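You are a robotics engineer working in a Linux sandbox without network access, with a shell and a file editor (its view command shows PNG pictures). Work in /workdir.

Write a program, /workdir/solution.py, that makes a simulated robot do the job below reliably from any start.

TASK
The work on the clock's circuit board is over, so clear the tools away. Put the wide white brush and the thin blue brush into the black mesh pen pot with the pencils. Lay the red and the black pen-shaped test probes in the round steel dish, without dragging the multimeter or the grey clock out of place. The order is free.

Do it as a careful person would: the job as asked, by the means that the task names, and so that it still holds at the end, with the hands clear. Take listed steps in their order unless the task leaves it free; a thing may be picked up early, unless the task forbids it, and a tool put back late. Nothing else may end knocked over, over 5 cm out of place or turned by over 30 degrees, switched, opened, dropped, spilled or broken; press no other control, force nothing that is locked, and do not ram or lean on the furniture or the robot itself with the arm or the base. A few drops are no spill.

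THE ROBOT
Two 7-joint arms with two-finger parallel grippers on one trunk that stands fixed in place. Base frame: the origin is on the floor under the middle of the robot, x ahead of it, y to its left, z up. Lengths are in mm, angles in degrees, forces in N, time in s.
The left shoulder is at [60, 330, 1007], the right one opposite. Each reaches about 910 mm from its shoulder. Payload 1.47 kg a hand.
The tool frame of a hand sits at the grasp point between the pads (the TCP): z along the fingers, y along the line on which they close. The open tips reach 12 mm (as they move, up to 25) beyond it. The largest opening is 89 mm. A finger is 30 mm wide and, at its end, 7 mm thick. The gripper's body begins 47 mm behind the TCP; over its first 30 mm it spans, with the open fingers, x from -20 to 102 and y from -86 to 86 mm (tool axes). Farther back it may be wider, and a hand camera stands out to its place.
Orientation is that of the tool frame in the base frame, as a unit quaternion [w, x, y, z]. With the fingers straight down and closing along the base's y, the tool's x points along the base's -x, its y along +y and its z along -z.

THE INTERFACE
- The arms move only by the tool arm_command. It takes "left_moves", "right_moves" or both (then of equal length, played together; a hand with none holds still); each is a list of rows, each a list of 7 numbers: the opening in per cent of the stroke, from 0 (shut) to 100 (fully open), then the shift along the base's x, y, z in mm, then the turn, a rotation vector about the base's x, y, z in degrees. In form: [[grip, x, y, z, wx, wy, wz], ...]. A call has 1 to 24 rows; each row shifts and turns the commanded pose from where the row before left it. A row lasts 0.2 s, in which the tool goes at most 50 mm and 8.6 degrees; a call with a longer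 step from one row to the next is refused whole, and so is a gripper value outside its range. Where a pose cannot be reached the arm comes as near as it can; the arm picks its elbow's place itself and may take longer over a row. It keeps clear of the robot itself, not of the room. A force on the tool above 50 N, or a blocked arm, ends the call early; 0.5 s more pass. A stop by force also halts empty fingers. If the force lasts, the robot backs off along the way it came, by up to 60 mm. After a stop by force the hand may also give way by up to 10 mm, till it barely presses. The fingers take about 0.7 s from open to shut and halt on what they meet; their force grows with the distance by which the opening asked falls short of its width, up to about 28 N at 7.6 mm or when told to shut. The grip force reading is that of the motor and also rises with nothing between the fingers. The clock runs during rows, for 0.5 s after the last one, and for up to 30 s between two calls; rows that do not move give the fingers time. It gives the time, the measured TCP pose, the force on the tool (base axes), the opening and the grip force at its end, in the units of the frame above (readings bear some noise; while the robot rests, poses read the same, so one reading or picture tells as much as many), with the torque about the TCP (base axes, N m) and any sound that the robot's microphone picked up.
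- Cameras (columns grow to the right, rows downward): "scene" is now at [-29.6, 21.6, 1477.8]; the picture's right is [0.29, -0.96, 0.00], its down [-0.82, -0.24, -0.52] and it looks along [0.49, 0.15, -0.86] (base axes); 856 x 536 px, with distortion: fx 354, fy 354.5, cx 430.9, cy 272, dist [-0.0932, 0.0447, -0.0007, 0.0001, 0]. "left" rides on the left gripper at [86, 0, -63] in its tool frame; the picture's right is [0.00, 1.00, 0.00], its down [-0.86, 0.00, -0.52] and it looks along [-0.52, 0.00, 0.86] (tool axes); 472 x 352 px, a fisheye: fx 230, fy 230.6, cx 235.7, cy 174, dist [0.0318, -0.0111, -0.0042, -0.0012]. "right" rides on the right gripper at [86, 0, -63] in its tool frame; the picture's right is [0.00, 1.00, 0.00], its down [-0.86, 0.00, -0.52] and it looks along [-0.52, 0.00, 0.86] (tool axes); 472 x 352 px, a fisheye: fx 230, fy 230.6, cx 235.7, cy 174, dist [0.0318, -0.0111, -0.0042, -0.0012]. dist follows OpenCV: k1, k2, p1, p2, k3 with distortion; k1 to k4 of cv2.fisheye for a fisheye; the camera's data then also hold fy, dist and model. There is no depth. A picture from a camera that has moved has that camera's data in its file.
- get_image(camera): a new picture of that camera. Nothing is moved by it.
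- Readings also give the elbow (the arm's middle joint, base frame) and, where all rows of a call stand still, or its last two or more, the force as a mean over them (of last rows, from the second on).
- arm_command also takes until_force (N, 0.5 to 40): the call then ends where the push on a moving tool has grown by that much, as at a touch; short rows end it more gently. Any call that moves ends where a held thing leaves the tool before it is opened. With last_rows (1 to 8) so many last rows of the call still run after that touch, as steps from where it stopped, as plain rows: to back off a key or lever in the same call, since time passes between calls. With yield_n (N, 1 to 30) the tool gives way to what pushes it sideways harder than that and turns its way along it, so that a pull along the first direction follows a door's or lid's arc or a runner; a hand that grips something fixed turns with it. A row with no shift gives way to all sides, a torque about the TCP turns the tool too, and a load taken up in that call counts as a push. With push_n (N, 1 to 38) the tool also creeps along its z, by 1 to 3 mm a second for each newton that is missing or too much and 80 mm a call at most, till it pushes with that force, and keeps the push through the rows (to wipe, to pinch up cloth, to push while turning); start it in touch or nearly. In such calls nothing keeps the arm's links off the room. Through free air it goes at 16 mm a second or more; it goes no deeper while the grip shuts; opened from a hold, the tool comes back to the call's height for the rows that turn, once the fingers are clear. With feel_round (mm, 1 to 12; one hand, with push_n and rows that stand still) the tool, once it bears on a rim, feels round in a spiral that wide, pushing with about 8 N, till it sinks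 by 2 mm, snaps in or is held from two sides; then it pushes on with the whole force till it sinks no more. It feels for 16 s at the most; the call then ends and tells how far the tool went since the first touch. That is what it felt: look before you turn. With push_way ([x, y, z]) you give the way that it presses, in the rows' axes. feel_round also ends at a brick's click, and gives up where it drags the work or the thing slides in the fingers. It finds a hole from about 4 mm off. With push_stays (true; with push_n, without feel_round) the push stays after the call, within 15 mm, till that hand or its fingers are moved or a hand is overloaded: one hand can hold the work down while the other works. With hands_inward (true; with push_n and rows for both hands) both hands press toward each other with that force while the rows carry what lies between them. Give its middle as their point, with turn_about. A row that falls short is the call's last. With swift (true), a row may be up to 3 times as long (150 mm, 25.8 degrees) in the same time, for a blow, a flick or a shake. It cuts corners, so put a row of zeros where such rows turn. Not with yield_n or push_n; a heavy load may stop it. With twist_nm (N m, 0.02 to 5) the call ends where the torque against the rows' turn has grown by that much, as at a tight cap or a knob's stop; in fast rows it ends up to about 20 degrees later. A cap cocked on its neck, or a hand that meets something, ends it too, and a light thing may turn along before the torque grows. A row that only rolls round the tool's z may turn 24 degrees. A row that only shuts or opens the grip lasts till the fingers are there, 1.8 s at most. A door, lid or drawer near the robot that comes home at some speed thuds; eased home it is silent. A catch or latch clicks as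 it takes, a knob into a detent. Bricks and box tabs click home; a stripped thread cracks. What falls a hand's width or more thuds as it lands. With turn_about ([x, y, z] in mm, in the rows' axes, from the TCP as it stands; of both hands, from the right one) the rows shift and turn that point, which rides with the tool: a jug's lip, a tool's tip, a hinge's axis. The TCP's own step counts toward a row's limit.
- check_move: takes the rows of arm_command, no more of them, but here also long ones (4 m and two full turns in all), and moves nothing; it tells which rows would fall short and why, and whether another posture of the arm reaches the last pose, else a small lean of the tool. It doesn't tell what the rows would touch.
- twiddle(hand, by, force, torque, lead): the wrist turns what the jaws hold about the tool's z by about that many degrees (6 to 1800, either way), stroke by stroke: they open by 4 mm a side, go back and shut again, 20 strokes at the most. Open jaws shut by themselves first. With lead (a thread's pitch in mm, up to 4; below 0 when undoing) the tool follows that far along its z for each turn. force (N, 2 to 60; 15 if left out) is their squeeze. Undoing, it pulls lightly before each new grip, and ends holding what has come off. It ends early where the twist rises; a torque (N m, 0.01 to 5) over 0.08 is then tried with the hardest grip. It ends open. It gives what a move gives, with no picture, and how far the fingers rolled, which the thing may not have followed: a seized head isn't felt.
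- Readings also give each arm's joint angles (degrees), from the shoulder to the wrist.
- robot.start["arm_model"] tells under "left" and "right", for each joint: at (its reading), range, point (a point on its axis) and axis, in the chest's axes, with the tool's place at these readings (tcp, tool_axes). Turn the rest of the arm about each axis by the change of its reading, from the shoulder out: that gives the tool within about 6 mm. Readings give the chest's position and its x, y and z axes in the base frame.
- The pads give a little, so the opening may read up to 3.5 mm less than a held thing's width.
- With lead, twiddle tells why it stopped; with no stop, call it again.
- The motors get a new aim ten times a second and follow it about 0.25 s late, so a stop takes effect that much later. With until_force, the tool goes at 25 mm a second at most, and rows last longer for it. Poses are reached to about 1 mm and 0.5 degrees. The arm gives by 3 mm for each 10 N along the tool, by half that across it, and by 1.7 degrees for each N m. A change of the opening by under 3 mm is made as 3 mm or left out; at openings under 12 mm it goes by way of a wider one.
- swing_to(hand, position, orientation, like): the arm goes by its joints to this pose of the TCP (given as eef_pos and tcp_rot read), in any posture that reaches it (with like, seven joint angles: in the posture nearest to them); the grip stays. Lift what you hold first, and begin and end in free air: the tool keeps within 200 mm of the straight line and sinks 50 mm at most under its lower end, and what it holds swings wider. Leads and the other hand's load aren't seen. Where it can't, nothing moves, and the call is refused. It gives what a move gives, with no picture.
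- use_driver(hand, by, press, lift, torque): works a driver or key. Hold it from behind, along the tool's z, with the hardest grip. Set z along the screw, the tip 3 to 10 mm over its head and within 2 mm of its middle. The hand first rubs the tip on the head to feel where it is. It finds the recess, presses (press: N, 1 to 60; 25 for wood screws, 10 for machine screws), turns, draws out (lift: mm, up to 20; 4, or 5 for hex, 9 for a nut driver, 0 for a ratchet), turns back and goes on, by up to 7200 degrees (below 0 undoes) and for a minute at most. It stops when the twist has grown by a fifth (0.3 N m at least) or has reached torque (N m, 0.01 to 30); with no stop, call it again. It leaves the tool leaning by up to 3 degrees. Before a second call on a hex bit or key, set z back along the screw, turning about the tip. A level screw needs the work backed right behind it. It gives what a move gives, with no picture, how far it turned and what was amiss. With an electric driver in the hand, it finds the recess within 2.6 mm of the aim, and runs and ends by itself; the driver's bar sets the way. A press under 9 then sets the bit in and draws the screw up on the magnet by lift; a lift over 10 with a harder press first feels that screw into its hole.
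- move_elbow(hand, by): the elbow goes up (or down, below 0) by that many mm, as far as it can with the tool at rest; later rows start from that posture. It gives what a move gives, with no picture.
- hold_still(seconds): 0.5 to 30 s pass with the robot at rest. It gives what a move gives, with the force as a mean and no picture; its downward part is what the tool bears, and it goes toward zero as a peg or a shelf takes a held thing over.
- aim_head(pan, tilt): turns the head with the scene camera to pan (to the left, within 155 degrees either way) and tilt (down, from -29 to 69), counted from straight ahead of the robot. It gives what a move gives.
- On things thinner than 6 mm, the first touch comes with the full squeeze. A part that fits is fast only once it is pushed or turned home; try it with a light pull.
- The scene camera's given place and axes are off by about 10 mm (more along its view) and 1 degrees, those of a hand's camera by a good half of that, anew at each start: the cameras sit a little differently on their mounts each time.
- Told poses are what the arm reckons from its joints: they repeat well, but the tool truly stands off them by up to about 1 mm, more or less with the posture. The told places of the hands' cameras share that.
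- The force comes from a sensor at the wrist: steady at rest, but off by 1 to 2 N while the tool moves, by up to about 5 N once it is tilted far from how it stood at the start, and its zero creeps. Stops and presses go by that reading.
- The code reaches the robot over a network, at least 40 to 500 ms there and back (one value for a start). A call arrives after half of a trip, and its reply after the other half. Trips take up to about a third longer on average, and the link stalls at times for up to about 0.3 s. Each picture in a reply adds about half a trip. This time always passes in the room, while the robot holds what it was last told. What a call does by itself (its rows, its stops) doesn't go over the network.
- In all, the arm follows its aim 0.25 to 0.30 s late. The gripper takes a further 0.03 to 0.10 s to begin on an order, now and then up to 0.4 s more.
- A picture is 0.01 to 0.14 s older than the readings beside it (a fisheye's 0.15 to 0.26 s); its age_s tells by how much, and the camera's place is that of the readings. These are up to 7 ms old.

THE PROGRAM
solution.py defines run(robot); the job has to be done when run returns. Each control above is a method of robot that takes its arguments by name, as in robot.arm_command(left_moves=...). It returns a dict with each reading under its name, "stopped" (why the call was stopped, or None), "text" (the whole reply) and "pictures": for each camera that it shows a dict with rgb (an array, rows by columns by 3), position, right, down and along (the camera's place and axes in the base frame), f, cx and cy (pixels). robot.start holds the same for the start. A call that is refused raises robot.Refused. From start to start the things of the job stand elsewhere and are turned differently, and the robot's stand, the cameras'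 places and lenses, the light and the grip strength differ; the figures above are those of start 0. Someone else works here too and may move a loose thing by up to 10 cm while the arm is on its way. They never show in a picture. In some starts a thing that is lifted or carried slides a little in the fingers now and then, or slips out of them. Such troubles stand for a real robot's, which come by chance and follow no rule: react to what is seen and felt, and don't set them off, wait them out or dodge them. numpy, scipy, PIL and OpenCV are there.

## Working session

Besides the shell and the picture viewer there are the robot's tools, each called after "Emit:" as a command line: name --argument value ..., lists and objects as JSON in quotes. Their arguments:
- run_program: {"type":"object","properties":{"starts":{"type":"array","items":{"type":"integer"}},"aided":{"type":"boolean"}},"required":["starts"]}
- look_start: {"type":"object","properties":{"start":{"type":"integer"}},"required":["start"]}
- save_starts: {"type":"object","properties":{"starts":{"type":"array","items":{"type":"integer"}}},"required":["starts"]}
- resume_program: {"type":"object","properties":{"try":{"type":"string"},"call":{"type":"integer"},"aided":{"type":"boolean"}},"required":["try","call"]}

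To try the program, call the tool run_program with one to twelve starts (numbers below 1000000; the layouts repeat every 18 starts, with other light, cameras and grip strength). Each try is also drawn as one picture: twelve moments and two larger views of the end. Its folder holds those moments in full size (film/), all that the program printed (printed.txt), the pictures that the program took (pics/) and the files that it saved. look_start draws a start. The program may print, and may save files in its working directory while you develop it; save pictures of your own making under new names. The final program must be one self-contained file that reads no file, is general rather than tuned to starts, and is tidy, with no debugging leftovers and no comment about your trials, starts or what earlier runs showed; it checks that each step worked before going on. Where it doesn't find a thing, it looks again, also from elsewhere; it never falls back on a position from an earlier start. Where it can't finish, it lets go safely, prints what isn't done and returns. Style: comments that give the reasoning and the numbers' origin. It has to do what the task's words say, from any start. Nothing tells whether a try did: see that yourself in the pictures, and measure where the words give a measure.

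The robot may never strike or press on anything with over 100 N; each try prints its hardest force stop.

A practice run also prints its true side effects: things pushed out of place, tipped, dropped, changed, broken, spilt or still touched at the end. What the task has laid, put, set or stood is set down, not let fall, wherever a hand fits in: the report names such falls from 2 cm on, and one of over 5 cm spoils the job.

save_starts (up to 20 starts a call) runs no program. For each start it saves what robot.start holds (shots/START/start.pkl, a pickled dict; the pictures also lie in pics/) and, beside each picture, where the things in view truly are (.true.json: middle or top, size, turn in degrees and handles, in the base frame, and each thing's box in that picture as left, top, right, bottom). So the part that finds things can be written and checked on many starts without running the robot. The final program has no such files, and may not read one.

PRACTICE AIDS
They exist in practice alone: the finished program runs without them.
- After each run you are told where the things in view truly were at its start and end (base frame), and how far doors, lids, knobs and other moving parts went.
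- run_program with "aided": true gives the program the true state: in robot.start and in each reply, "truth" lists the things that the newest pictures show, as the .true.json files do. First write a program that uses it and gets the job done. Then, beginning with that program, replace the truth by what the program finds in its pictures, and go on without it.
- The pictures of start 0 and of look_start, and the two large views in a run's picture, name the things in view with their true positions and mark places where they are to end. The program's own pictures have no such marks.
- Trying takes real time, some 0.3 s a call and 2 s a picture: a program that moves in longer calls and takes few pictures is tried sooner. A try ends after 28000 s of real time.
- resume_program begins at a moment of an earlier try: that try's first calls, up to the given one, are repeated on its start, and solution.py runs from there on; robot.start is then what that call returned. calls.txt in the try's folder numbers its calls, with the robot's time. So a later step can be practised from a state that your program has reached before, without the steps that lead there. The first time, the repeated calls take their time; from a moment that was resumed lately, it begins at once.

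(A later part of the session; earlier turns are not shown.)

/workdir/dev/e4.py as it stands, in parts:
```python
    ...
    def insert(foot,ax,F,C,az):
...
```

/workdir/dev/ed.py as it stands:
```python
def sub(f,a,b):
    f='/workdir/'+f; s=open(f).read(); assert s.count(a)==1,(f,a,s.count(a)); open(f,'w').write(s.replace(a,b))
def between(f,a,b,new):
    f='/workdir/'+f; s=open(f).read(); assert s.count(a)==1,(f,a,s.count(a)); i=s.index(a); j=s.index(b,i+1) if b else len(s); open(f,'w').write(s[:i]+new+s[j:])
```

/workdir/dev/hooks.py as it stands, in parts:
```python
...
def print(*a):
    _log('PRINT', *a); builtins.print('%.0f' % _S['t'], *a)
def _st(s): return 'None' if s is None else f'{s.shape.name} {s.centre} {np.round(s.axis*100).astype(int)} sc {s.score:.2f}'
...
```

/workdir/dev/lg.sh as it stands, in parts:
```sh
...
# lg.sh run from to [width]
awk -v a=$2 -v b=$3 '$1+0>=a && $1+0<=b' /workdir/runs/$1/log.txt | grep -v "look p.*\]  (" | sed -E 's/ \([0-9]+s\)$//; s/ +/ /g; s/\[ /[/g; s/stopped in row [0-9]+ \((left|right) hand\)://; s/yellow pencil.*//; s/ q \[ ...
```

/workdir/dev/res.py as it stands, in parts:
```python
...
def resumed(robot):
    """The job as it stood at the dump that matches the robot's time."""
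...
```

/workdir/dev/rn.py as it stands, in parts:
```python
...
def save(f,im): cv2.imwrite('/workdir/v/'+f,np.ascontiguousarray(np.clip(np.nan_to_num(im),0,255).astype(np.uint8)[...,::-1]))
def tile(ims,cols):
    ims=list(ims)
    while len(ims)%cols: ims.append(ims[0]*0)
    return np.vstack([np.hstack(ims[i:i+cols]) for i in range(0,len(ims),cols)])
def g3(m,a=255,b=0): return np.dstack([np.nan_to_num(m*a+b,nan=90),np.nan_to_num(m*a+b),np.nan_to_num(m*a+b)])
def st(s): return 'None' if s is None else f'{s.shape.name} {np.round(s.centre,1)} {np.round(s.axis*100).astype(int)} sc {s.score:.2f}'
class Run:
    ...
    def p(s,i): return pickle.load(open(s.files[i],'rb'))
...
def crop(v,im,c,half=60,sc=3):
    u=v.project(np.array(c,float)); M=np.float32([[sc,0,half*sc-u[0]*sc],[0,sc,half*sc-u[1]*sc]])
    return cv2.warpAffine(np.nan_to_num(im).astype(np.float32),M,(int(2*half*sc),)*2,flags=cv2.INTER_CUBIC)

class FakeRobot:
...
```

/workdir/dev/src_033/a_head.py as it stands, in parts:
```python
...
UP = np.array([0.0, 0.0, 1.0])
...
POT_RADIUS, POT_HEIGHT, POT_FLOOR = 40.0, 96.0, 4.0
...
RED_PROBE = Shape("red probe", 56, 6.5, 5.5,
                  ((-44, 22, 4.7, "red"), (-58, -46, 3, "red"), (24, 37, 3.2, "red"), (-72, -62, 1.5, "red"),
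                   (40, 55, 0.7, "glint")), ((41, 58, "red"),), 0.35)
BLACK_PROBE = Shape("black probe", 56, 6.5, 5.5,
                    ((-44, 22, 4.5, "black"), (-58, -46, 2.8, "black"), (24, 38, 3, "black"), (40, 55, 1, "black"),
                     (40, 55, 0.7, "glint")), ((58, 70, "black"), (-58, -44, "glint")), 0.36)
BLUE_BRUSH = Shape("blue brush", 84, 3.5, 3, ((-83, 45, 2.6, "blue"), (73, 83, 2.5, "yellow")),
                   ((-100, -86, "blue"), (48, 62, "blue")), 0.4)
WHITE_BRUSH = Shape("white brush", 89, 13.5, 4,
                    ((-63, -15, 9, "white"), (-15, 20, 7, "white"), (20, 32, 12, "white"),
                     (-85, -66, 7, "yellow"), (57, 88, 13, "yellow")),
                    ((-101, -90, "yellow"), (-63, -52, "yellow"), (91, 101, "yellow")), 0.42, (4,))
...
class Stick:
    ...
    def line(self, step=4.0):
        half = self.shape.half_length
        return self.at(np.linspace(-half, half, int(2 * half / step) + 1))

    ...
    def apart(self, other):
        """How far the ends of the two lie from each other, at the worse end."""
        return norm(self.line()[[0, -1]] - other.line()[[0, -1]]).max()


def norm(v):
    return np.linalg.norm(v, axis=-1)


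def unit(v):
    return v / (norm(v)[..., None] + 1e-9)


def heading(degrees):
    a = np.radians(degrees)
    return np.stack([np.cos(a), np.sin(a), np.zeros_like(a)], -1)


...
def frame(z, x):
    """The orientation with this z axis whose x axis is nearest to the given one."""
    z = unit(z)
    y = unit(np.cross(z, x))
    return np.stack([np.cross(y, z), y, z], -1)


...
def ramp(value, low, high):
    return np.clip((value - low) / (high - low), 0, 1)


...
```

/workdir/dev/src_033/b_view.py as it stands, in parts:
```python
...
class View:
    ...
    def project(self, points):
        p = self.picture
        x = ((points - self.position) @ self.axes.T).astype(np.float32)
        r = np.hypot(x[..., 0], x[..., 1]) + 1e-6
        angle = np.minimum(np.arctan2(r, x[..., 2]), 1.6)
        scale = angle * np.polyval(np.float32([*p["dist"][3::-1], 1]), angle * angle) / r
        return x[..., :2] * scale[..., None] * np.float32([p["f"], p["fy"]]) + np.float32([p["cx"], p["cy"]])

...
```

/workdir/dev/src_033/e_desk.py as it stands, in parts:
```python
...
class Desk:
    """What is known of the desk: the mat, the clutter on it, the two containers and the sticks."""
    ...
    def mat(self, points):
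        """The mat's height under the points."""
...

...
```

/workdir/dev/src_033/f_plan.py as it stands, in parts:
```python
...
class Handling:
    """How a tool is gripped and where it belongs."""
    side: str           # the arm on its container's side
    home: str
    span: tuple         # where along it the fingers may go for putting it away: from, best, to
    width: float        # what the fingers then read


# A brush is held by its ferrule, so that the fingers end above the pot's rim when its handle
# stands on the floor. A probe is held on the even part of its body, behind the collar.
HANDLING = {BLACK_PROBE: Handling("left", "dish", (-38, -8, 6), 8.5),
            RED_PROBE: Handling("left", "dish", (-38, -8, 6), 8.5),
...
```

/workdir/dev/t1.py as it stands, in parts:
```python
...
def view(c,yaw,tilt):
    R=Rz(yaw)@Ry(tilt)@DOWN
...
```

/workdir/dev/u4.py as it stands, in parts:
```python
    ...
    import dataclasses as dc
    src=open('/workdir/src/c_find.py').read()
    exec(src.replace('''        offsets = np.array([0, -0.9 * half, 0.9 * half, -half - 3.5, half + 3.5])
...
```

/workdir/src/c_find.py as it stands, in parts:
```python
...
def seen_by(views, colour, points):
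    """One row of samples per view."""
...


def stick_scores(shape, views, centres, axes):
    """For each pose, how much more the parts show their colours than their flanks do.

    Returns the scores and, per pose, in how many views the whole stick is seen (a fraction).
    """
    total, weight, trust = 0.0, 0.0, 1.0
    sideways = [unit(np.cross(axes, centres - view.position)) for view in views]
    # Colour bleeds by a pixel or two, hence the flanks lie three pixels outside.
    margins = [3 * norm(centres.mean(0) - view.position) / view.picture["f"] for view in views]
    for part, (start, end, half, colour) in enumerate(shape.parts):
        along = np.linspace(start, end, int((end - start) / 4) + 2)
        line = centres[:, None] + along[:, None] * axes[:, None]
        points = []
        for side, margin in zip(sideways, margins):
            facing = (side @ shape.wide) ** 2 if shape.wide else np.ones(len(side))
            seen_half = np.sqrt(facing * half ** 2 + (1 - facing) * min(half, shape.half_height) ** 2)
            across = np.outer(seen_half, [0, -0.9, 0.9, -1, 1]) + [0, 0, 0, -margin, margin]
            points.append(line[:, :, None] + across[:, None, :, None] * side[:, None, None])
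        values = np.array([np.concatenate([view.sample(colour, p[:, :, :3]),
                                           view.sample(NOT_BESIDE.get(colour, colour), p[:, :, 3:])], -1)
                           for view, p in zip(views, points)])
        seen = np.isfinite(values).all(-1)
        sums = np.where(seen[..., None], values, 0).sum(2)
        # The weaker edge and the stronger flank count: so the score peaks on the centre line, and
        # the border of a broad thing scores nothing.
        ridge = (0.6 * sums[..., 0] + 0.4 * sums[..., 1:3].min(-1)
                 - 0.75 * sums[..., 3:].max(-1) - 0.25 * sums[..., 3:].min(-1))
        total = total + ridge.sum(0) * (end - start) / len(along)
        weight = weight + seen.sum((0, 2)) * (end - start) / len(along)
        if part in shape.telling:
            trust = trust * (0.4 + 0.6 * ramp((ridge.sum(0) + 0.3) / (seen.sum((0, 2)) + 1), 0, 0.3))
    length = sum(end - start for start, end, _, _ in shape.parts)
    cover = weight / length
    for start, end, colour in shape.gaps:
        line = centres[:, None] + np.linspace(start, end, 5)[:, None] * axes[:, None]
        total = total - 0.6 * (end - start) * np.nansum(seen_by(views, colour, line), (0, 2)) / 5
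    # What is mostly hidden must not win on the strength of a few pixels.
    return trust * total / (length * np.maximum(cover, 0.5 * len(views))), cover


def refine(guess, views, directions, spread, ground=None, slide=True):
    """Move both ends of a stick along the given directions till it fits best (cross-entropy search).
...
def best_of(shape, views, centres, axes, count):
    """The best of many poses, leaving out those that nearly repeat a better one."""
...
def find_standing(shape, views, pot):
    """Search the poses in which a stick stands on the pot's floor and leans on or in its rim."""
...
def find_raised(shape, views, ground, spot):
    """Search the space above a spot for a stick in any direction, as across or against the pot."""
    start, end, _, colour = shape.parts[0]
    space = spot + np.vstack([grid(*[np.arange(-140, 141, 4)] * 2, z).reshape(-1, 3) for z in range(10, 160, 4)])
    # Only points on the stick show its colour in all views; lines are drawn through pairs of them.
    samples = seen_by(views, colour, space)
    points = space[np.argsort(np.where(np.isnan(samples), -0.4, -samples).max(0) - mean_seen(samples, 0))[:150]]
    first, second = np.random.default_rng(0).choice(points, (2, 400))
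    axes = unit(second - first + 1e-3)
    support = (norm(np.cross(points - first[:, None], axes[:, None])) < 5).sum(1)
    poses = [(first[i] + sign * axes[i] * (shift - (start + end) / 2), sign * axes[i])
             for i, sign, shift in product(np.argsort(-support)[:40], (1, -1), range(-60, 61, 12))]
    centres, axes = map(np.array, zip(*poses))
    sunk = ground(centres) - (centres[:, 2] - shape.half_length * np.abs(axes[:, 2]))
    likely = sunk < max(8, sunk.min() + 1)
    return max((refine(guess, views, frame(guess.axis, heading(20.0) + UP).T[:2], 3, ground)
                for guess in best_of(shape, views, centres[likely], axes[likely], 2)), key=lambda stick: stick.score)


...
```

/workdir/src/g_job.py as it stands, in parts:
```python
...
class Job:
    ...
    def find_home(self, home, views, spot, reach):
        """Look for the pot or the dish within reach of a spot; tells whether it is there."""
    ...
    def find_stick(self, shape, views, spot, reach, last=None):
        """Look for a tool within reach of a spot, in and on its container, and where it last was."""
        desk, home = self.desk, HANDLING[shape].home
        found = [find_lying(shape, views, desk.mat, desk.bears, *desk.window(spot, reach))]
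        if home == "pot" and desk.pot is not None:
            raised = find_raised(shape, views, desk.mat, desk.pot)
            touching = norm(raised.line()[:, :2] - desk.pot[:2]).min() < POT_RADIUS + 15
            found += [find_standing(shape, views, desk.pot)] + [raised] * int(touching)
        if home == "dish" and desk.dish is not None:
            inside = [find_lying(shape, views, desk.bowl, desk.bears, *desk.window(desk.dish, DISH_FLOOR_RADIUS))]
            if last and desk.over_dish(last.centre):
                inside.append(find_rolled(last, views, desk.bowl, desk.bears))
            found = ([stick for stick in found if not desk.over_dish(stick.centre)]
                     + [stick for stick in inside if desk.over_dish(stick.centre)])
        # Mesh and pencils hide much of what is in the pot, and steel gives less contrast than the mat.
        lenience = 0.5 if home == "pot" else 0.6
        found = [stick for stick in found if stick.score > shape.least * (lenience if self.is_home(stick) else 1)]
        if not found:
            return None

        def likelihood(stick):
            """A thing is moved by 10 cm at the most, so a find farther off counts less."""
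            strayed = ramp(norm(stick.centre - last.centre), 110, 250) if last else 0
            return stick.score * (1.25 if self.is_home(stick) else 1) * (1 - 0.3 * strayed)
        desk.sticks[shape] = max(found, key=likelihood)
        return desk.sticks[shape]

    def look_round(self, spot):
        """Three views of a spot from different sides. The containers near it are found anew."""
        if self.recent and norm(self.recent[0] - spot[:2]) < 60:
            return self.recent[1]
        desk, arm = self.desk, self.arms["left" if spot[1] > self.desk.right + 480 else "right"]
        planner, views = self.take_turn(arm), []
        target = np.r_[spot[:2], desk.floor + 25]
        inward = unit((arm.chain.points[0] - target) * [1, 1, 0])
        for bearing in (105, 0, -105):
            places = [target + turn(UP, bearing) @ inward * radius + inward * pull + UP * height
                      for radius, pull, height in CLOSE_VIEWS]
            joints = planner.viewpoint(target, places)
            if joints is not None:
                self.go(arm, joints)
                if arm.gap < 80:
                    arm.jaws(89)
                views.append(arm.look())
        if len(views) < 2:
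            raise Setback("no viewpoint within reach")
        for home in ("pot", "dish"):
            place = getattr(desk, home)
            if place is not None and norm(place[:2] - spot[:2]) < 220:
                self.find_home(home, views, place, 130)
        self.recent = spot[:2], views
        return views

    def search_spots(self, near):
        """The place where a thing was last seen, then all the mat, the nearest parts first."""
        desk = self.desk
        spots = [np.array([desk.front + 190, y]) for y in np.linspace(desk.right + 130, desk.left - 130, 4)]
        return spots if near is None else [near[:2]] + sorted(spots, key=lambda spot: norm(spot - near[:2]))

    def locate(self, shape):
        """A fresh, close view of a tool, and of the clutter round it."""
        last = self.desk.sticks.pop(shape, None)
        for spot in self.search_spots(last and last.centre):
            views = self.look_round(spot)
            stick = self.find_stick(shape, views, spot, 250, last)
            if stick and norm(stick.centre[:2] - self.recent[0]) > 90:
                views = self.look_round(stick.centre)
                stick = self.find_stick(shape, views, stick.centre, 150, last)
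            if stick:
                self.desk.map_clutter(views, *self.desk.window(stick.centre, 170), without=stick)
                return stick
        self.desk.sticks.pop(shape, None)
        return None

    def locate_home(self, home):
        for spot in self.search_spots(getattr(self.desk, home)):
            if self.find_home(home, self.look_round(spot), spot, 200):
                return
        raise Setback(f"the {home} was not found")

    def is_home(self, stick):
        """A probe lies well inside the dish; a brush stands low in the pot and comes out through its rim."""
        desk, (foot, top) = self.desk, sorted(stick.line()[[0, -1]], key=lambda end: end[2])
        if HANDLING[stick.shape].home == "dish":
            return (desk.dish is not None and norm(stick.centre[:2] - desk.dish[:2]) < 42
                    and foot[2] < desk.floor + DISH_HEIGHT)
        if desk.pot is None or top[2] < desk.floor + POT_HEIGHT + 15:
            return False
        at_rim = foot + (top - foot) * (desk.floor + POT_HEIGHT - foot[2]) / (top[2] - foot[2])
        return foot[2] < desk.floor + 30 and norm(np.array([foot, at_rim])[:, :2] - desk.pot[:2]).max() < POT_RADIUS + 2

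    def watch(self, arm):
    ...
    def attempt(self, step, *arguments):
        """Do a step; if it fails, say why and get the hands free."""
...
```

```bash
cd /workdir && awk '$1>470' runs/034_start134/log.txt | grep -E "look|find_|lower" | sed -E 's/ \([0-9]+s\)$//; s/ +/ /g; s/\[ /[/g; s/yellow pencil.*//' | cut -c1-100 | head -50; cat > /tmp/a.py <<'E'
import sys; sys.path.insert(0,'/workdir/dev')
from rn import *
R=Run('034_start134'); L=R.log.split('\n'); pot=np.array([535,-195,753.])
for k,l in enumerate(L):
    m=re.search(r'look p(\d+)',l)
    if m: last=int(m.group(1))
    if 'None blue' in l: break
ims=[];V=[R.v(i) for i in range(last-2,last+1)]
for v in V: ims.append(crop(v,255*(v.rgb/255)**0.75,pot+UP*70,half=80,sc=3))
for v in V: ims.append(crop(v,g3(v.maps['blue']),pot+UP*70,half=80,sc=3))
save('a.png',tile(ims,3)); print(st(find_standing(BLUE_BRUSH,V,pot)), st(find_raised(BLUE_BRUSH,V,Desk(753).mat,pot)))
E
python /tmp/a.py
```

```text
 475 look p052 right cam [697.7 -269.7 1019.5] 
 483 look p053 right cam [535.9 -198.1 1020.5] 
 486 look p054 right cam [644.3 -63.5 1019.3] 
 486 find_home pot True [535.8 -195. 752.4] sc 0.38 n3 
 486 find_stick None blue brush
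 495 look p055 right cam [724.2 -34.6 1019.5] 
 500 look p056 right cam [548.2 -14.8 1020.3] 
 505 look p057 right cam [612.4 144.9 1020.1] 
 505 find_stick blue brush [610.9 -155. 896.7] [56 59 58] sc 0.42 home False
 514 look p058 right cam [668.7 -248.8 1019.7] 
 518 look p059 right cam [505.1 -188.7 1018.6] 
 524 look p060 right cam [609.1 -45.6 1019.4] 
 524 find_home pot True [535.8 -195. 752.4] sc 0.38 n3 
 524 find_stick None blue brush
 533 look p061 left cam [654.7 150.2 1010.6] 
 538 look p062 left cam [540.4 266.7 1010.6] 
 544 look p063 left cam [683.2 345.8 1011.2] 
 544 find_home dish True [580.6 458.6 752.4] sc 0.51 n3 
 544 find_stick None blue brush
 551 look p064 left cam [690.3 374.5 1010.8] 
 557 look p065 left cam [543.5 443. 1010.6] 
 560 look p066 left cam [646.7 567.7 1010.7] 
 560 find_home dish True [581. 459. 752.4] sc 0.65 n3 
 560 find_stick None blue brush
 570 look p067 right cam [697.7 -270.2 1019.5] 
 578 look p068 right cam [535.3 -197.8 1019.5] 
 582 look p069 right cam [644.1 -63.7 1018.9] 
 582 find_home pot True [535.4 -194.6 752.4] sc 0.38 n3 
 582 find_stick None blue brush
 590 look p070 right cam [723.5 -34.9 1019.2] 
 596 look p071 right cam [547.9 -15.5 1020.1] 
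 600 look p072 right cam [611.6 145.1 1019.7] 
 600 find_stick blue brush [563.1 -208.3 844.6] [-54 -59 -60] sc 0.48 home False
 607 look p073 right cam [615.1 -306.2 1019.2] 
 613 look p074 right cam [457.1 -237.3 1019.6] 
 620 look p075 right cam [569.1 -99.7 1019.9] 
 620 find_home pot True [535.4 -194.6 752.4] sc 0.33 n3 
 620 find_stick None blue brush
 628 look p076 left cam [655. 149.9 1010.4] 
 633 look p077 left cam [540.9 266.2 1010.5] 
 639 look p078 left cam [682.8 346.1 1010.8] 
 639 find_home dish True [580.6 458.2 752.4] sc 0.51 n3 
 639 find_stick None blue brush
 645 look p079 left cam [690.3 373.9 1010.7] 
 651 look p080 left cam [543.1 443. 1011.1] 
 655 look p081 left cam [647.2 568.1 1010.3] 
 655 find_home dish True [581. 459.4 752.4] sc 0.65 n3 
 655 find_stick None blue brush
 664 look p082 right cam [586.3 -315.9 1019.9] 
 669 look p083 right cam [426.9 -240.1 1020.5] 
blue brush [ 556.9 -207.2  822.3] [24 31 92] sc 0.20 blue brush [566.2 -73.4 897.1] [-100    9    2] sc 0.01
```

View /workdir/v/a.png

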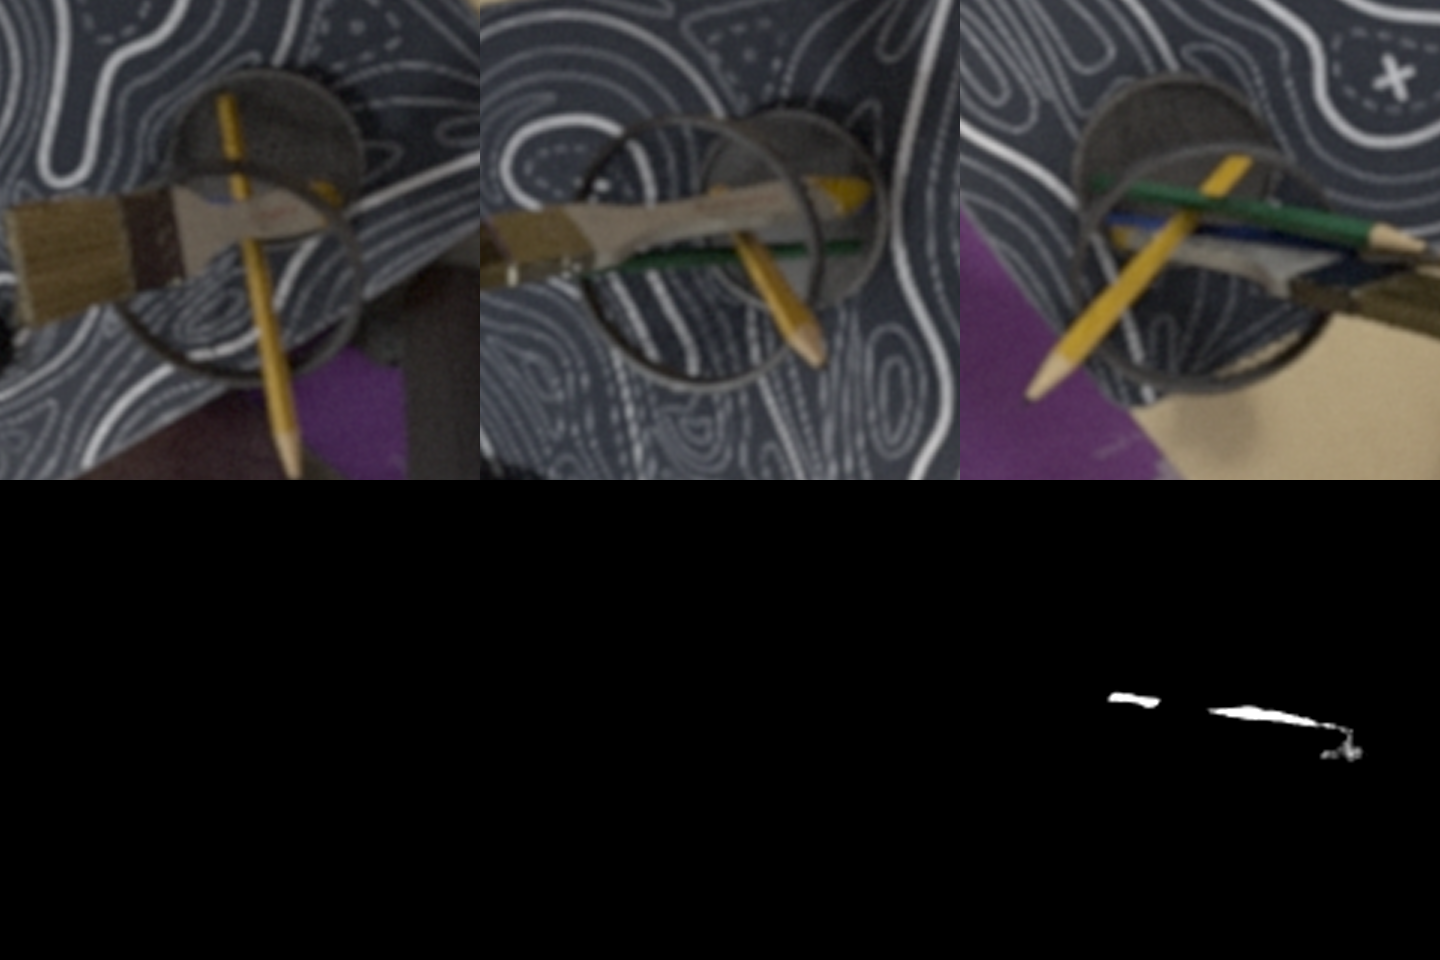

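```bash
cd /workdir && cat > /tmp/a.py <<'E'
import sys; sys.path.insert(0,'/workdir/dev')
from rn import *
res=[]
for d in sorted(glob.glob('/workdir/runs/03[234]_start*')):
    R=Run(os.path.basename(d)); L=R.log.split('\n'); D=Desk(R.floor); inpot=set(); n0=None
    for k,l in enumerate(L):
        m=re.search(r'look p(\d+)',l)
        if m: last=int(m.group(1))
        m=re.search(r'lower True .*\] (\w+ brush) \[([^\]]*)\]',l)
        if m and float(m.group(2).split()[2])>810: inpot.add(m.group(1))
        m=re.search(r'find_home pot (\w+) \[([^\]]*)\] sc ([\d.]+) n3',l)
        if not m: continue
        pot=np.array(m.group(2).split(),float); V=[R.v(i) for i in range(last-2,last+1)]
        for sh in (BLUE_BRUSH,WHITE_BRUSH):
            s=find_standing(sh,V,pot); r=find_raised(sh,V,D.mat,pot)
            per=lambda s: sorted(stick_scores(sh,[v],s.centre[None],s.axis[None])[0][0] for v in V)[::-1]
            res.append((sh.name,sh.name in inpot,s.score,per(s),r.score,per(r),r.apart(s),d[-3:],l[:5],r.centre-pot))
pickle.dump(res,open('/tmp/res.pkl','wb'))
for n in ('blue brush','white brush'):
    for ip in (True,False):
        r=sorted([x for x in res if x[0]==n and x[1]==ip],key=lambda x:x[2]*(1 if ip else -1)); print(n,ip,len(r))
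        for x in r[:7]: print('  stand %.2f %s raised %.2f %s apart %.0f %s %s'%(x[2],np.round(x[3],2),x[4],np.round(x[5],2),*x[6:9]))
E
time python /tmp/a.py
```

```text
blue brush True 45
  stand 0.03 [0.05 0.04 0.  ] raised 0.01 [0.02 0.   0.  ] apart 212 134   486
  stand 0.03 [0.07 0.03 0.  ] raised 0.01 [0.02 0.   0.  ] apart 196 134   582
  stand 0.04 [0.11 0.   0.  ] raised 0.01 [0.02 0.   0.  ] apart 242 134   524
  stand 0.20 [0.57 0.02 0.  ] raised 0.01 [0.02 0.   0.  ] apart 225 134   468
  stand 0.21 [0.64 0.   0.  ] raised 0.00 [0. 0. 0.] apart 270 134   620
  stand 0.22 [0.65 0.   0.  ] raised 0.01 [0.02 0.   0.  ] apart 274 134   673
  stand 0.27 [0.75 0.06 0.  ] raised 0.01 [0.01 0.01 0.  ] apart 256 113   488
blue brush False 22
  stand 0.05 [0.07 0.05 0.  ] raised 0.01 [0.03 0.   0.  ] apart 199 122   317
  stand 0.05 [0.07 0.   0.  ] raised 0.00 [0. 0. 0.] apart 184 115   343
  stand 0.05 [0.07 0.   0.  ] raised 0.88 [0.91 0.89 0.85] apart 215 135   378
  stand 0.05 [0.08 0.06 0.  ] raised 0.93 [0.94 0.92 0.92] apart 226 120   360
  stand 0.05 [0.07 0.   0.  ] raised 0.00 [0. 0. 0.] apart 210 114   280
  stand 0.04 [0.07 0.06 0.  ] raised 0.86 [0.92 0.9  0.76] apart 178 116   306
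  stand 0.03 [0.14 0.01 0.  ] raised 0.96 [0.97 0.96 0.95] apart 219 123   282
white brush True 23
  stand 0.25 [0.34 0.3  0.06] raised 0.28 [0.54 0.   0.  ] apart 173 135   582
  stand 0.26 [0.47 0.22 0.05] raised 0.32 [0.61 0.   0.  ] apart 158 117   734
  stand 0.29 [0.34 0.31 0.23] raised 0.05 [ 0.19  0.   -0.05] apart 221 134   673
  stand 0.31 [0.38 0.3  0.21] raised 0.04 [ 0.07  0.   -0.  ] apart 158 122   544
  stand 0.32 [0.48 0.32 0.06] raised 0.20 [0.31 0.   0.  ] apart 238 114   458
  stand 0.32 [0.38 0.3  0.3 ] raised 0.23 [0.43 0.   0.  ] apart 173 134   486
  stand 0.32 [0.35 0.29 0.26] raised 0.09 [0.1  0.09 0.01] apart 226 122   593
white brush False 44
  stand 0.34 [ 0.65  0.01 -0.02] raised 0.09 [0.14 0.08 0.  ] apart 129 117   397
  stand 0.29 [0.5  0.11 0.06] raised 0.35 [0.68 0.   0.  ] apart 188 118   401
  stand 0.27 [ 0.59 -0.07 -0.08] raised 0.36 [0.68 0.   0.  ] apart 215 118   360
  stand 0.20 [0.22 0.17 0.16] raised 0.27 [0.51 0.   0.  ] apart 98 135   378
  stand 0.20 [ 0.41  0.17 -0.01] raised 0.08 [0.19 0.   0.  ] apart 250 116   414
  stand 0.19 [ 0.53  0.03 -0.08] raised 0.25 [0.41 0.   0.  ] apart 260 124   308
  stand 0.18 [0.47 0.   0.  ] raised 0.09 [0.17 0.   0.  ] apart 211 116   306
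real	2m22.313s
user	2m34.521s
sys	0m0.438s
```

```bash
cd /workdir && cat > /tmp/a.py <<'E'
import sys; sys.path.insert(0,'/workdir/dev')
from rn import *
ims=[]
for name,t in (('033_start117',397),('033_start118',401),('034_start135',378),('034_start135',582),('033_start117',734)):
    R=Run(name); L=R.log.split('\n')
    for k,l in enumerate(L):
        m=re.search(r'look p(\d+)',l)
        if m: last=int(m.group(1))
        m=re.search(r'%d find_home pot (\w+) \[([^\]]*)\] sc ([\d.]+) n3'%t,l)
        if m: break
    pot=np.array(m.group(2).split(),float); V=[R.v(i) for i in range(last-2,last+1)]
    s=find_standing(WHITE_BRUSH,V,pot); print(name,t,st(s),[ (round(a[0],2),round(b[0],2)) for a,b in (stick_scores(WHITE_BRUSH,[v],s.centre[None],s.axis[None]) for v in V)])
    for v in V:
        im=255*(v.rgb/255)**0.75
        for u in v.project(s.line(12)): cv2.circle(im,tuple(np.int32(u+.5)),1,(255,0,0),-1)
        ims.append(cv2.resize(im,None,fx=.9,fy=.9))
save('a.png',tile(ims,3))
E
python /tmp/a.py
```

```text
033_start117 397 white brush [ 522.7 -177.1  837.7] [18 -9 98] sc 0.34 [(np.float64(-0.02), np.float64(0.46)), (np.float64(0.65), np.float64(0.79)), (np.float64(0.01), np.float64(0.2))]
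033_start118 401 white brush [585.3 -60.5 837. ] [32  1 95] sc 0.29 [(np.float64(0.11), np.float64(0.79)), (np.float64(0.06), np.float64(0.32)), (np.float64(0.5), np.float64(1.0))]
034_start135 378 white brush [ 515.5 -192.6  830.5] [-26 -48  84] sc 0.20 [(np.float64(0.17), np.float64(0.39)), (np.float64(0.16), np.float64(0.79)), (np.float64(0.22), np.float64(0.39))]
034_start135 582 white brush [ 539.9 -194.4  830.8] [ 27 -41  87] sc 0.25 [(np.float64(0.06), np.float64(1.0)), (np.float64(0.34), np.float64(1.0)), (np.float64(0.3), np.float64(1.0))]
033_start117 734 white brush [ 536.  -195.8  834.6] [ 25 -44  86] sc 0.26 [(np.float64(0.05), np.float64(1.0)), (np.float64(0.47), np.float64(1.0)), (np.float64(0.22), np.float64(1.0))]
```

View /workdir/v/a.png

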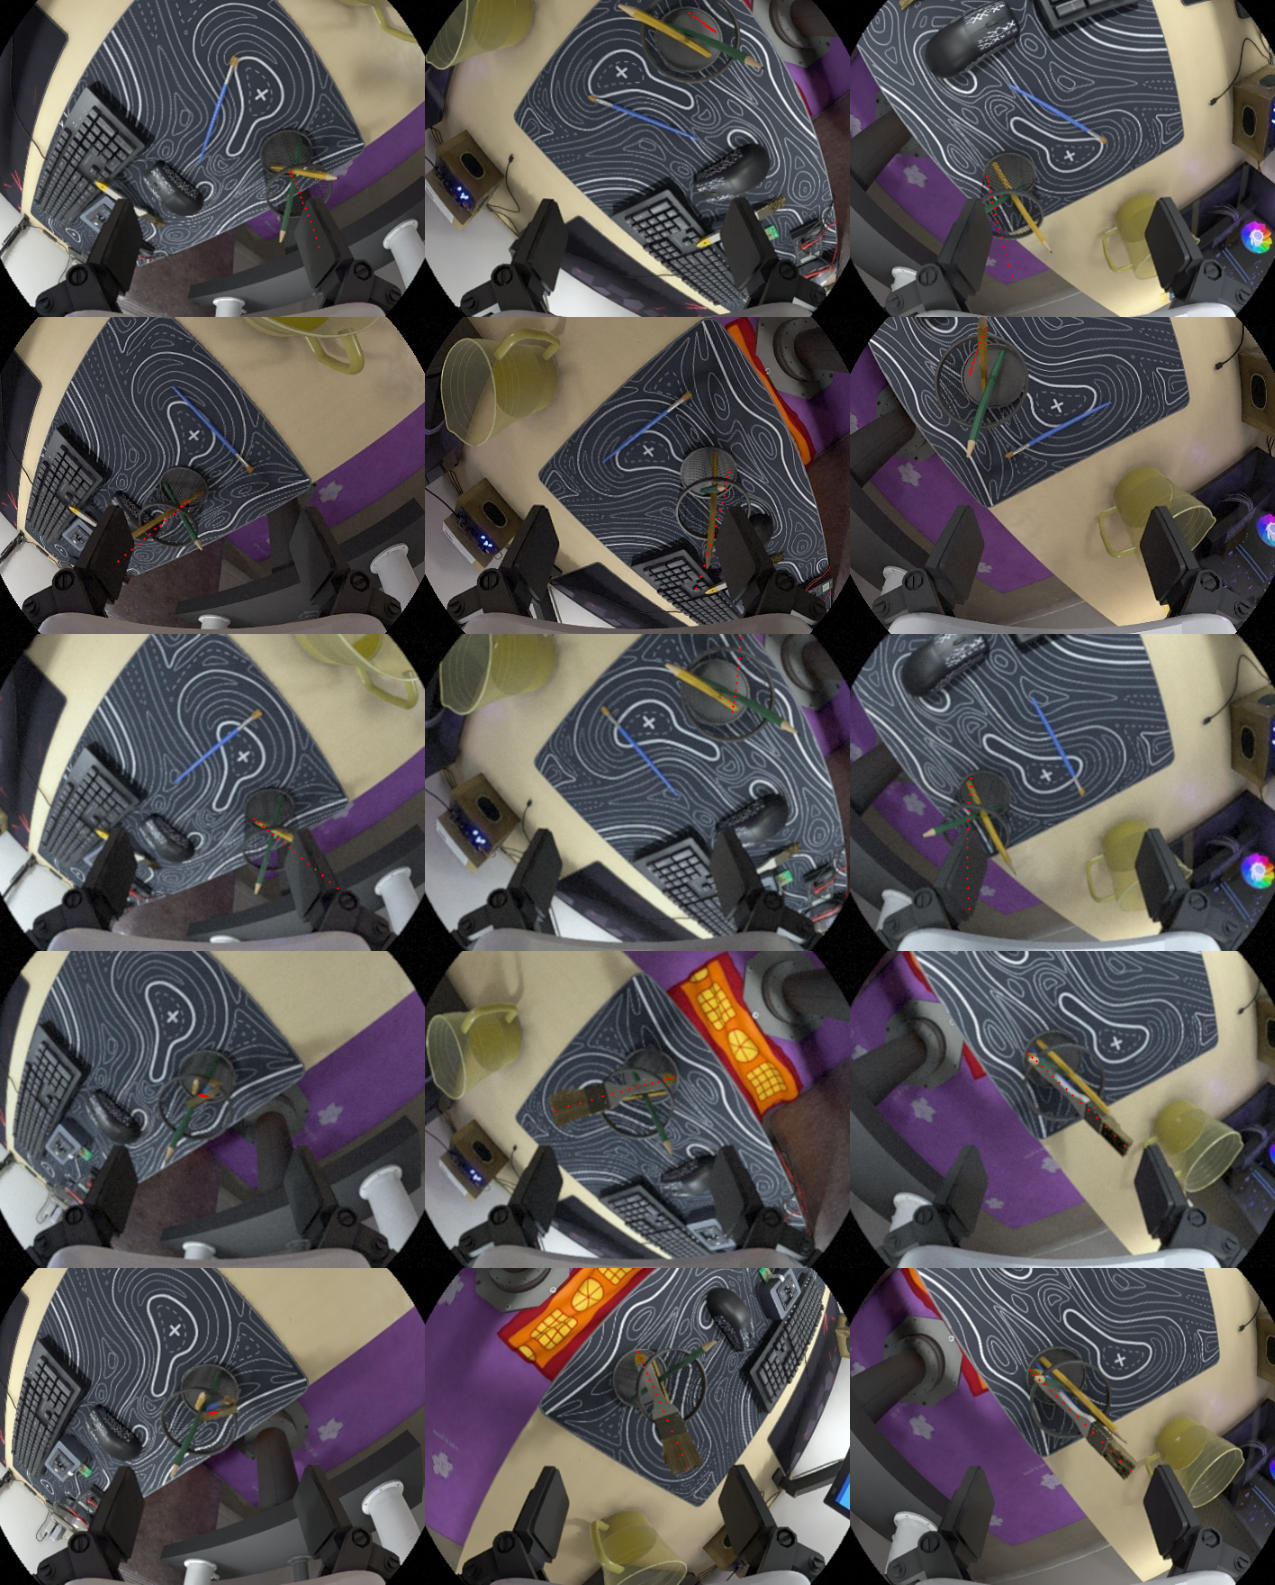

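```bash
cd /workdir && cp /tmp/a.py /tmp/show_null.py && cat > /tmp/e.py <<'E'
import sys; sys.path.insert(0,'/workdir/dev')
from ed import *
sub('src/c_find.py','''    sideways = [unit(np.cross(axes, centres - view.position)) for view in views]
''','''    sideways = np.array([np.cross(axes, unit(centres - view.position)) for view in views])
    # Seen end on, all of a stick falls on one spot, so such a view tells nothing.
    broadside = ramp(norm(sideways), 0.2, 0.5)[..., None]
''')
sub('src/c_find.py','for side, margin in zip(sideways, margins):','for side, margin in zip(unit(sideways), margins):')
sub('src/c_find.py','''        seen = np.isfinite(values).all(-1)
        sums = np.where(seen[..., None], values, 0).sum(2)
''','''        seen = np.isfinite(values).all(-1) * broadside
        sums = (seen[..., None] * np.nan_to_num(values)).sum(2)
''')
sub('src/c_find.py','''        total = total - 0.6 * (end - start) * np.nansum(seen_by(views, colour, line), (0, 2)) / 5
''','''        total = total - 0.6 * (end - start) * np.nansum(broadside * seen_by(views, colour, line), (0, 2)) / 5
''')
sub('src/c_find.py','''    return max((refine(guess, views, frame(guess.axis, heading(20.0) + UP).T[:2], 3, ground)
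                for guess in best_of(shape, views, centres[likely], axes[likely], 2)), key=lambda stick: stick.score)
''','''    best = max((refine(guess, views, frame(guess.axis, heading(20.0) + UP).T[:2], 3, ground)
                for guess in best_of(shape, views, centres[likely], axes[likely], 2)), key=lambda stick: stick.score)
    # One view does not tell how far away a thing is, so a second one has to bear it out.
    singly = sorted(stick_scores(shape, [view], best.centre[None], best.axis[None])[0][0] for view in views)
    return replace(best, score=min(best.score, singly[-2]))
''')
E
python /tmp/e.py; cat > /tmp/a.py <<'E'
import sys; sys.path.insert(0,'/workdir/dev')
from rn import *
res=[]
for d in sorted(glob.glob('/workdir/runs/03[234]_start*')):
    R=Run(os.path.basename(d)); L=R.log.split('\n'); D=Desk(R.floor); inpot=set(); J=Job(FakeRobot(0)); J.desk=D
    for k,l in enumerate(L):
        m=re.search(r'look p(\d+)',l)
        if m: last=int(m.group(1))
        m=re.search(r'lower True .*\] (\w+ brush) \[([^\]]*)\]',l)
        if m and float(m.group(2).split()[2])>810: inpot.add(m.group(1))
        m=re.search(r'find_home pot (\w+) \[([^\]]*)\] sc ([\d.]+) n3',l)
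        if not m: continue
        pot=np.array(m.group(2).split(),float); V=[R.v(i) for i in range(last-2,last+1)]; D.pot=pot
        for sh in (BLUE_BRUSH,WHITE_BRUSH):
            s=find_standing(sh,V,pot); r=find_raised(sh,V,D.mat,pot)
            per=lambda s: sorted(stick_scores(sh,[v],s.centre[None],s.axis[None])[0][0] for v in V)[::-1]
            res.append((sh.name,sh.name in inpot,s.score,per(s),r.score,J.is_home(s),r.apart(s),d[-3:],l[:5],r.centre-pot,s.line()[0]-pot))
pickle.dump(res,open('/tmp/res.pkl','wb'))
for n in ('blue brush','white brush'):
    for ip in (True,False):
        r=sorted([x for x in res if x[0]==n and x[1]==ip],key=lambda x:x[2]*(1 if ip else -1)); print(n,ip,len(r))
        for x in r[:7]+[x for x in r if ip and not x[5]]: print('  stand %.2f %s raised %.2f home %s apart %.0f %s %s'%(x[2],np.round(x[3],2),*x[4:9]),x[10].round())
E
time python /tmp/a.py
```

```text
blue brush True 45
  stand 0.04 [0.07 0.   0.  ] raised 0.00 home False apart 215 134   524 [ 45. -20.   0.]
  stand 0.04 [0.07 0.   0.  ] raised 0.00 home True apart 223 134   582 [32. -8. -1.]
  stand 0.04 [0.07 0.   0.  ] raised 0.00 home True apart 224 134   486 [32. -8. -2.]
  stand 0.10 [0.29 0.02 0.  ] raised 0.00 home True apart 308 134   620 [-32.  -4.   8.]
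  stand 0.13 [0.26 0.   0.  ] raised 0.00 home True apart 256 135   582 [-18.  28.  -3.]
  stand 0.15 [ 0.44  0.02 -0.  ] raised 0.00 home True apart 218 134   468 [  0. -34.  -2.]
  stand 0.16 [0.32 0.   0.  ] raised 0.03 home True apart 297 117   734 [-17.  32.   3.]
  stand 0.04 [0.07 0.   0.  ] raised 0.00 home False apart 215 134   524 [ 45. -20.   0.]
blue brush False 22
  stand 0.05 [0.07 0.   0.  ] raised 0.88 home False apart 170 117   397 [-40.  61. -49.]
  stand 0.05 [0.07 0.   0.  ] raised 0.90 home False apart 181 124   308 [ 27.  81. -32.]
  stand 0.05 [0.07 0.   0.  ] raised 0.91 home False apart 150 117   336 [-30.  77. -53.]
  stand 0.05 [0.08 0.   0.  ] raised 0.88 home False apart 177 135   378 [-37.  40. -23.]
  stand 0.05 [0.07 0.   0.  ] raised 0.89 home False apart 151 135   316 [-28.  61. -54.]
  stand 0.05 [0.14 0.   0.  ] raised 0.91 home False apart 213 113   295 [-89.  -8. -34.]
  stand 0.04 [ 0.07  0.   -0.  ] raised 0.92 home True apart 204 118   401 [-30.  21. -43.]
white brush True 23
  stand 0.29 [0.34 0.31 0.23] raised 0.00 home True apart 221 134   673 [-34. -10.   1.]
  stand 0.30 [0.44 0.26 0.18] raised 0.00 home True apart 202 114   458 [ 11. -23.  -5.]
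  stand 0.34 [0.43 0.25 0.03] raised 0.17 home True apart 204 134   524 [-40.  -8.   8.]
  stand 0.34 [0.41 0.29 0.16] raised 0.00 home False apart 195 134   486 [-42.  -6.  11.]
  stand 0.34 [0.42 0.31 0.21] raised 0.00 home False apart 199 134   582 [-42.  -8.   6.]
  stand 0.36 [0.37 0.36 0.35] raised 0.00 home True apart 251 115   599 [-33.  -8.   5.]
  stand 0.37 [0.4  0.36 0.34] raised 0.00 home True apart 171 134   620 [-40.  -9.   4.]
  stand 0.34 [0.41 0.29 0.16] raised 0.00 home False apart 195 134   486 [-42.  -6.  11.]
  stand 0.34 [0.42 0.31 0.21] raised 0.00 home False apart 199 134   582 [-42.  -8.   6.]
white brush False 44
  stand 0.23 [0.42 0.2  0.03] raised 0.00 home False apart 324 118   401 [-41. -15.  11.]
  stand 0.22 [ 0.46  0.15 -0.03] raised 0.00 home True apart 191 118   360 [-38. -13.  15.]
  stand 0.20 [0.22 0.17 0.16] raised 0.00 home True apart 110 135   378 [-1. 32.  4.]
  stand 0.17 [0.37 0.05 0.04] raised 0.00 home True apart 230 116   306 [ 19.  37. -39.]
  stand 0.17 [0.19 0.15 0.13] raised 0.00 home True apart 214 115   343 [25. 14.  2.]
  stand 0.15 [0.17 0.11 0.08] raised 0.05 home True apart 263 119   295 [ 3. 18. 30.]
  stand 0.14 [0.26 0.01 0.  ] raised 0.00 home False apart 229 113   295 [-34. -28.  -4.]
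real	2m11.395s
user	2m26.358s
sys	0m0.227s
```

```bash
cd /workdir && cat > /tmp/e.py <<'E'
import sys; sys.path.insert(0,'/workdir/dev')
from ed import *
sub('src/f_plan.py','''    width: float        # what the fingers then read
''','''    width: float        # what the fingers then read
    faint: float        # the score from which it counts as seen in its container
''')
between('src/f_plan.py','HANDLING = {','PAD_END','''# Steel gives less contrast than the mat, and in the pot things hide each other, so a tool scores
# less there. Only the blue brush has a colour that nothing else in its container has.
HANDLING = {BLACK_PROBE: Handling("left", "dish", (-38, -8, 6), 8.5, 0.22),
            RED_PROBE: Handling("left", "dish", (-38, -8, 6), 8.5, 0.21),
            BLUE_BRUSH: Handling("right", "pot", (38, 54, 62), 6.0, 0.11),
            WHITE_BRUSH: Handling("right", "pot", (40, 45, 50), 26.0, 0.24)}
''')
sub('src/g_job.py','''        # Mesh and pencils hide much of what is in the pot, and steel gives less contrast than the mat.
        lenience = 0.5 if home == "pot" else 0.6
        found = [stick for stick in found if stick.score > shape.least * (lenience if self.is_home(stick) else 1)]
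''','''        found = [stick for stick in found
                 if stick.score > (HANDLING[shape].faint if self.is_home(stick) else shape.least)]
''')
sub('src/g_job.py','''    def look_round(self, spot):
        """Three views of a spot from different sides. The containers near it are found anew."""
        if self.recent and norm(self.recent[0] - spot[:2]) < 60:
''','''    def look_round(self, spot, aside=0):
        """Three views of a spot, with aside from other sides than usual. Containers near it are found anew."""
        if self.recent and not aside and norm(self.recent[0] - spot[:2]) < 60:
''')
sub('src/g_job.py','for bearing in (105, 0, -105):','for bearing in np.array([105, 0, -105]) + aside:')
between('src/g_job.py','    def search_spots','            stick = self.find_stick(shape, views, spot, 250','''    def search(self, near):
        """Spots with their views: where a thing last was, twice, then all the mat, the nearest parts first."""
        desk = self.desk
        spots = [np.array([desk.front + 190, y]) for y in np.linspace(desk.right + 130, desk.left - 130, 4)]
        if near is not None:
            spots.sort(key=lambda spot: norm(spot - near[:2]))
            for aside in (0, -52):
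                yield near[:2], self.look_round(near, aside)
        for spot in spots:
            yield spot, self.look_round(spot)

    def locate(self, shape):
        """A fresh, close view of a tool, and of the clutter round it."""
        last = self.desk.sticks.pop(shape, None)
        for spot, views in self.search(last and last.centre):
''')
sub('src/g_job.py','''        for spot in self.search_spots(getattr(self.desk, home)):
            if self.find_home(home, self.look_round(spot), spot, 200):
''','''        for spot, views in self.search(getattr(self.desk, home)):
            if self.find_home(home, views, spot, 200):
''')
sub('src/g_job.py','''        return foot[2] < desk.floor + 30 and norm(np.array([foot, at_rim])[:, :2] - desk.pot[:2]).max() < POT_RADIUS + 2
''','''        # The foot is seen worst, so it gets more leeway.
        return (foot[2] < desk.floor + 30 and norm(foot[:2] - desk.pot[:2]) < POT_RADIUS + 8
                and norm(at_rim[:2] - desk.pot[:2]) < POT_RADIUS + 2)
''')
E
python /tmp/e.py; sed -n '/def search/,/def is_home/p' src/g_job.py; cat dev/res.py dev/e12.py dev/at.py; cat build.py
```

```text
    def search(self, near):
        """Spots with their views: where a thing last was, twice, then all the mat, the nearest parts first."""
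        desk = self.desk
        spots = [np.array([desk.front + 190, y]) for y in np.linspace(desk.right + 130, desk.left - 130, 4)]
        if near is not None:
            spots.sort(key=lambda spot: norm(spot - near[:2]))
            for aside in (0, -52):
                yield near[:2], self.look_round(near, aside)
        for spot in spots:
            yield spot, self.look_round(spot)

    def locate(self, shape):
        """A fresh, close view of a tool, and of the clutter round it."""
        last = self.desk.sticks.pop(shape, None)
        for spot, views in self.search(last and last.centre):
            stick = self.find_stick(shape, views, spot, 250, last)
            if stick and norm(stick.centre[:2] - self.recent[0]) > 90:
                views = self.look_round(stick.centre)
                stick = self.find_stick(shape, views, stick.centre, 150, last)
            if stick:
                self.desk.map_clutter(views, *self.desk.window(stick.centre, 170), without=stick)
                return stick
        self.desk.sticks.pop(shape, None)
        return None

    def locate_home(self, home):
        for spot, views in self.search(getattr(self.desk, home)):
            if self.find_home(home, views, spot, 200):
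                return
        raise Setback(f"the {home} was not found")

    def is_home(self, stick):

import glob, re, os
class Run:
    def __init__(s,name):
        s.d=glob.glob(f'/workdir/runs/{name}*')[0] if '_' not in name else f'/workdir/runs/{name}'
        s.files=sorted(glob.glob(s.d+'/p[0-9]*.pkl')); s.log=open(s.d+'/log.txt').read()
        s.floor=float(re.search(r'survey floor ([\d.]+)',s.log).group(1)); s.pal={}; s.mount={}
        s.nsurvey=len(re.findall(r'look p',s.log[:s.log.index('survey floor')]))
        for h in('right','left'):
            mine=[i for i,f in enumerate(s.files) if h in f]; later=[i for i in mine if i>=s.nsurvey]
            s.mount[h]=s.p(later[0])['mount'] if later else np.zeros(6)
            V=[s.raw(i) for i in mine if i<s.nsurvey]
            s.pal[h]=Palette(V,grid(np.arange(490,800,3),np.arange(-260,580,3),s.floor).reshape(-1,3))
    def p(s,i): return pickle.load(open(s.files[i],'rb'))
    def raw(s,i):
        p=s.p(i); t=p['state'];h=p['cam']; q=t[h+'_tcp_rot']
        v=View(p,np.array(t[h+'_eef_pos']),Rotation.from_quat([*q[1:],q[0]]).as_matrix(),t[h+'_finger_gap']); v.remount(s.mount[h]); return v
    def v(s,i):
        v=s.raw(i); v.classify(s.pal[v.picture['cam']]); return v
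    def truth(s,i,name): return [t for t in s.p(i)['truth'] if name in t['name']]
class FakeRobot:
    def __init__(s,start): s.start=pickle.load(open(f'/workdir/shots/{start%18}/start.pkl','rb'))
def load(R,sf):
    """A Job in the dumped state."""
    start=int(re.search(r'start(\d+)',R.d).group(1)); J=Job(FakeRobot(start)); S=pickle.load(open(R.d+'/'+sf,'rb'))
    J.desk.__dict__.update(S['desk']); J.desk.field=None
    by={s.name:s for s in (*HANDLING,*PENCILS)}
    J.desk.sticks={by[k]:Stick(by[k],*v,0.8) for k,v in S['sticks'].items()}
    for h,a in S['arms'].items():
        held=a.pop('held'); J.arms[h].__dict__.update(a); J.arms[h].held=held and Stick(by[held[0]],*held[1:])
    return J

def resumed(robot):
    """The job as it stood at the dump that matches the robot's time."""
    t = robot.start['t']; here = np.r_[robot.start['left_eef_pos'], robot.start['right_eef_pos']]
    def off(f):
        A = pickle.load(open(f, 'rb'))['arms']; return norm(np.r_[A['left']['position'], A['right']['position']] - here)
    f = min([f for f in glob.glob('/workdir/runs/*/s[0-9]*.pkl') if abs(int(f[-8:-4]) - t) < 2.5 and os.path.exists(f[:-9] + 'p011_left.pkl')], key=off)
    name = f.split('/')[-2]; R = Run(name); J = load(R, f[-9:])
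    for h, a in J.arms.items():
        a.robot, a.mount, a.palette = _R(robot), R.mount[h], R.pal[h]
        a.note(robot.start); a.grip = 0 if a.held else a.gap / .889
    _log('resumed', name, os.getcwd())
    return J

def run(robot):
    J = resumed(robot); arm = J.arms['left']
    f = J.hover
    def hover(arm, *a): arm.look(); return f(arm, *a)
    J.hover = hover
    J.attempt(J.put_away, J.desk.sticks[RED_PROBE], [])
    J.attempt(J.locate, RED_PROBE)
# at.py run what : call number and time of each put_away of that thing
import sys,re
for run in sys.argv[2:]:
    L=open(f'/workdir/runs/{run}/log.txt').read().split('\n'); C=[l.split() for l in open(f'/workdir/runs/{run}/calls.txt') if l[0].isdigit()]
    for i,l in enumerate(L):
        if 'find_stick '+sys.argv[1] in l and 'home False' in l and 'choose_grip' in L[i+1]:
            t=float(l.split()[0]); c=[c for c in C if float(c[1])<=t+0.9 and c[3]=='get_image'][-1]; print(run,c[:2],t)
import glob,sys
s=''.join(open(f).read() for f in sorted(glob.glob('/workdir/src/[a-z]_*.py')))
if 'final' not in sys.argv: s+=open('/workdir/dev/hooks.py').read()
for a in sys.argv[1:]:
    if a.endswith('.py'): s+=open(a).read()
open('/workdir/solution.py','w').write(s); compile(s,'solution.py','exec'); print(len(s.splitlines()),'lines')
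```

```bash
cd /workdir && ls runs/034_start134/s*.pkl | tail -3; t=$(ls runs/034_start134/s*.pkl | tail -1 | sed -E 's/.*s0*([0-9]+).pkl/\1/'); awk -v t=$t '$2+0>=t-3 && $2+0<=t+3' runs/034_start134/calls.txt | cut -c1-80; cat > dev/e14.py <<'E'

def run(robot):
    J = resumed(robot); arm = J.arms['right']
    J.attempt(J.put_down, arm, 'pot')
    for sh in (BLUE_BRUSH, WHITE_BRUSH): print(_st(J.attempt(J.locate, sh)))
    V = J.look_round(J.desk.pot, -52)
    for sh in (BLUE_BRUSH, WHITE_BRUSH): print(len(V), _st(J.find_stick(sh, V, J.desk.pot, 250)))
    V = J.look_round(J.desk.dish, -52)
    for sh in (RED_PROBE, BLACK_PROBE): print(len(V), _st(J.find_stick(sh, V, J.desk.dish, 250)))
E
python build.py dev/res.py dev/e14.py
```

```text
runs/034_start134/s0301.pkl
runs/034_start134/s0375.pkl
runs/034_start134/s0403.pkl
216 400.7 s arm_command
217 401.9 s arm_command
218 403.8 s arm_command
219 404.3 s check_move
1891 lines
```

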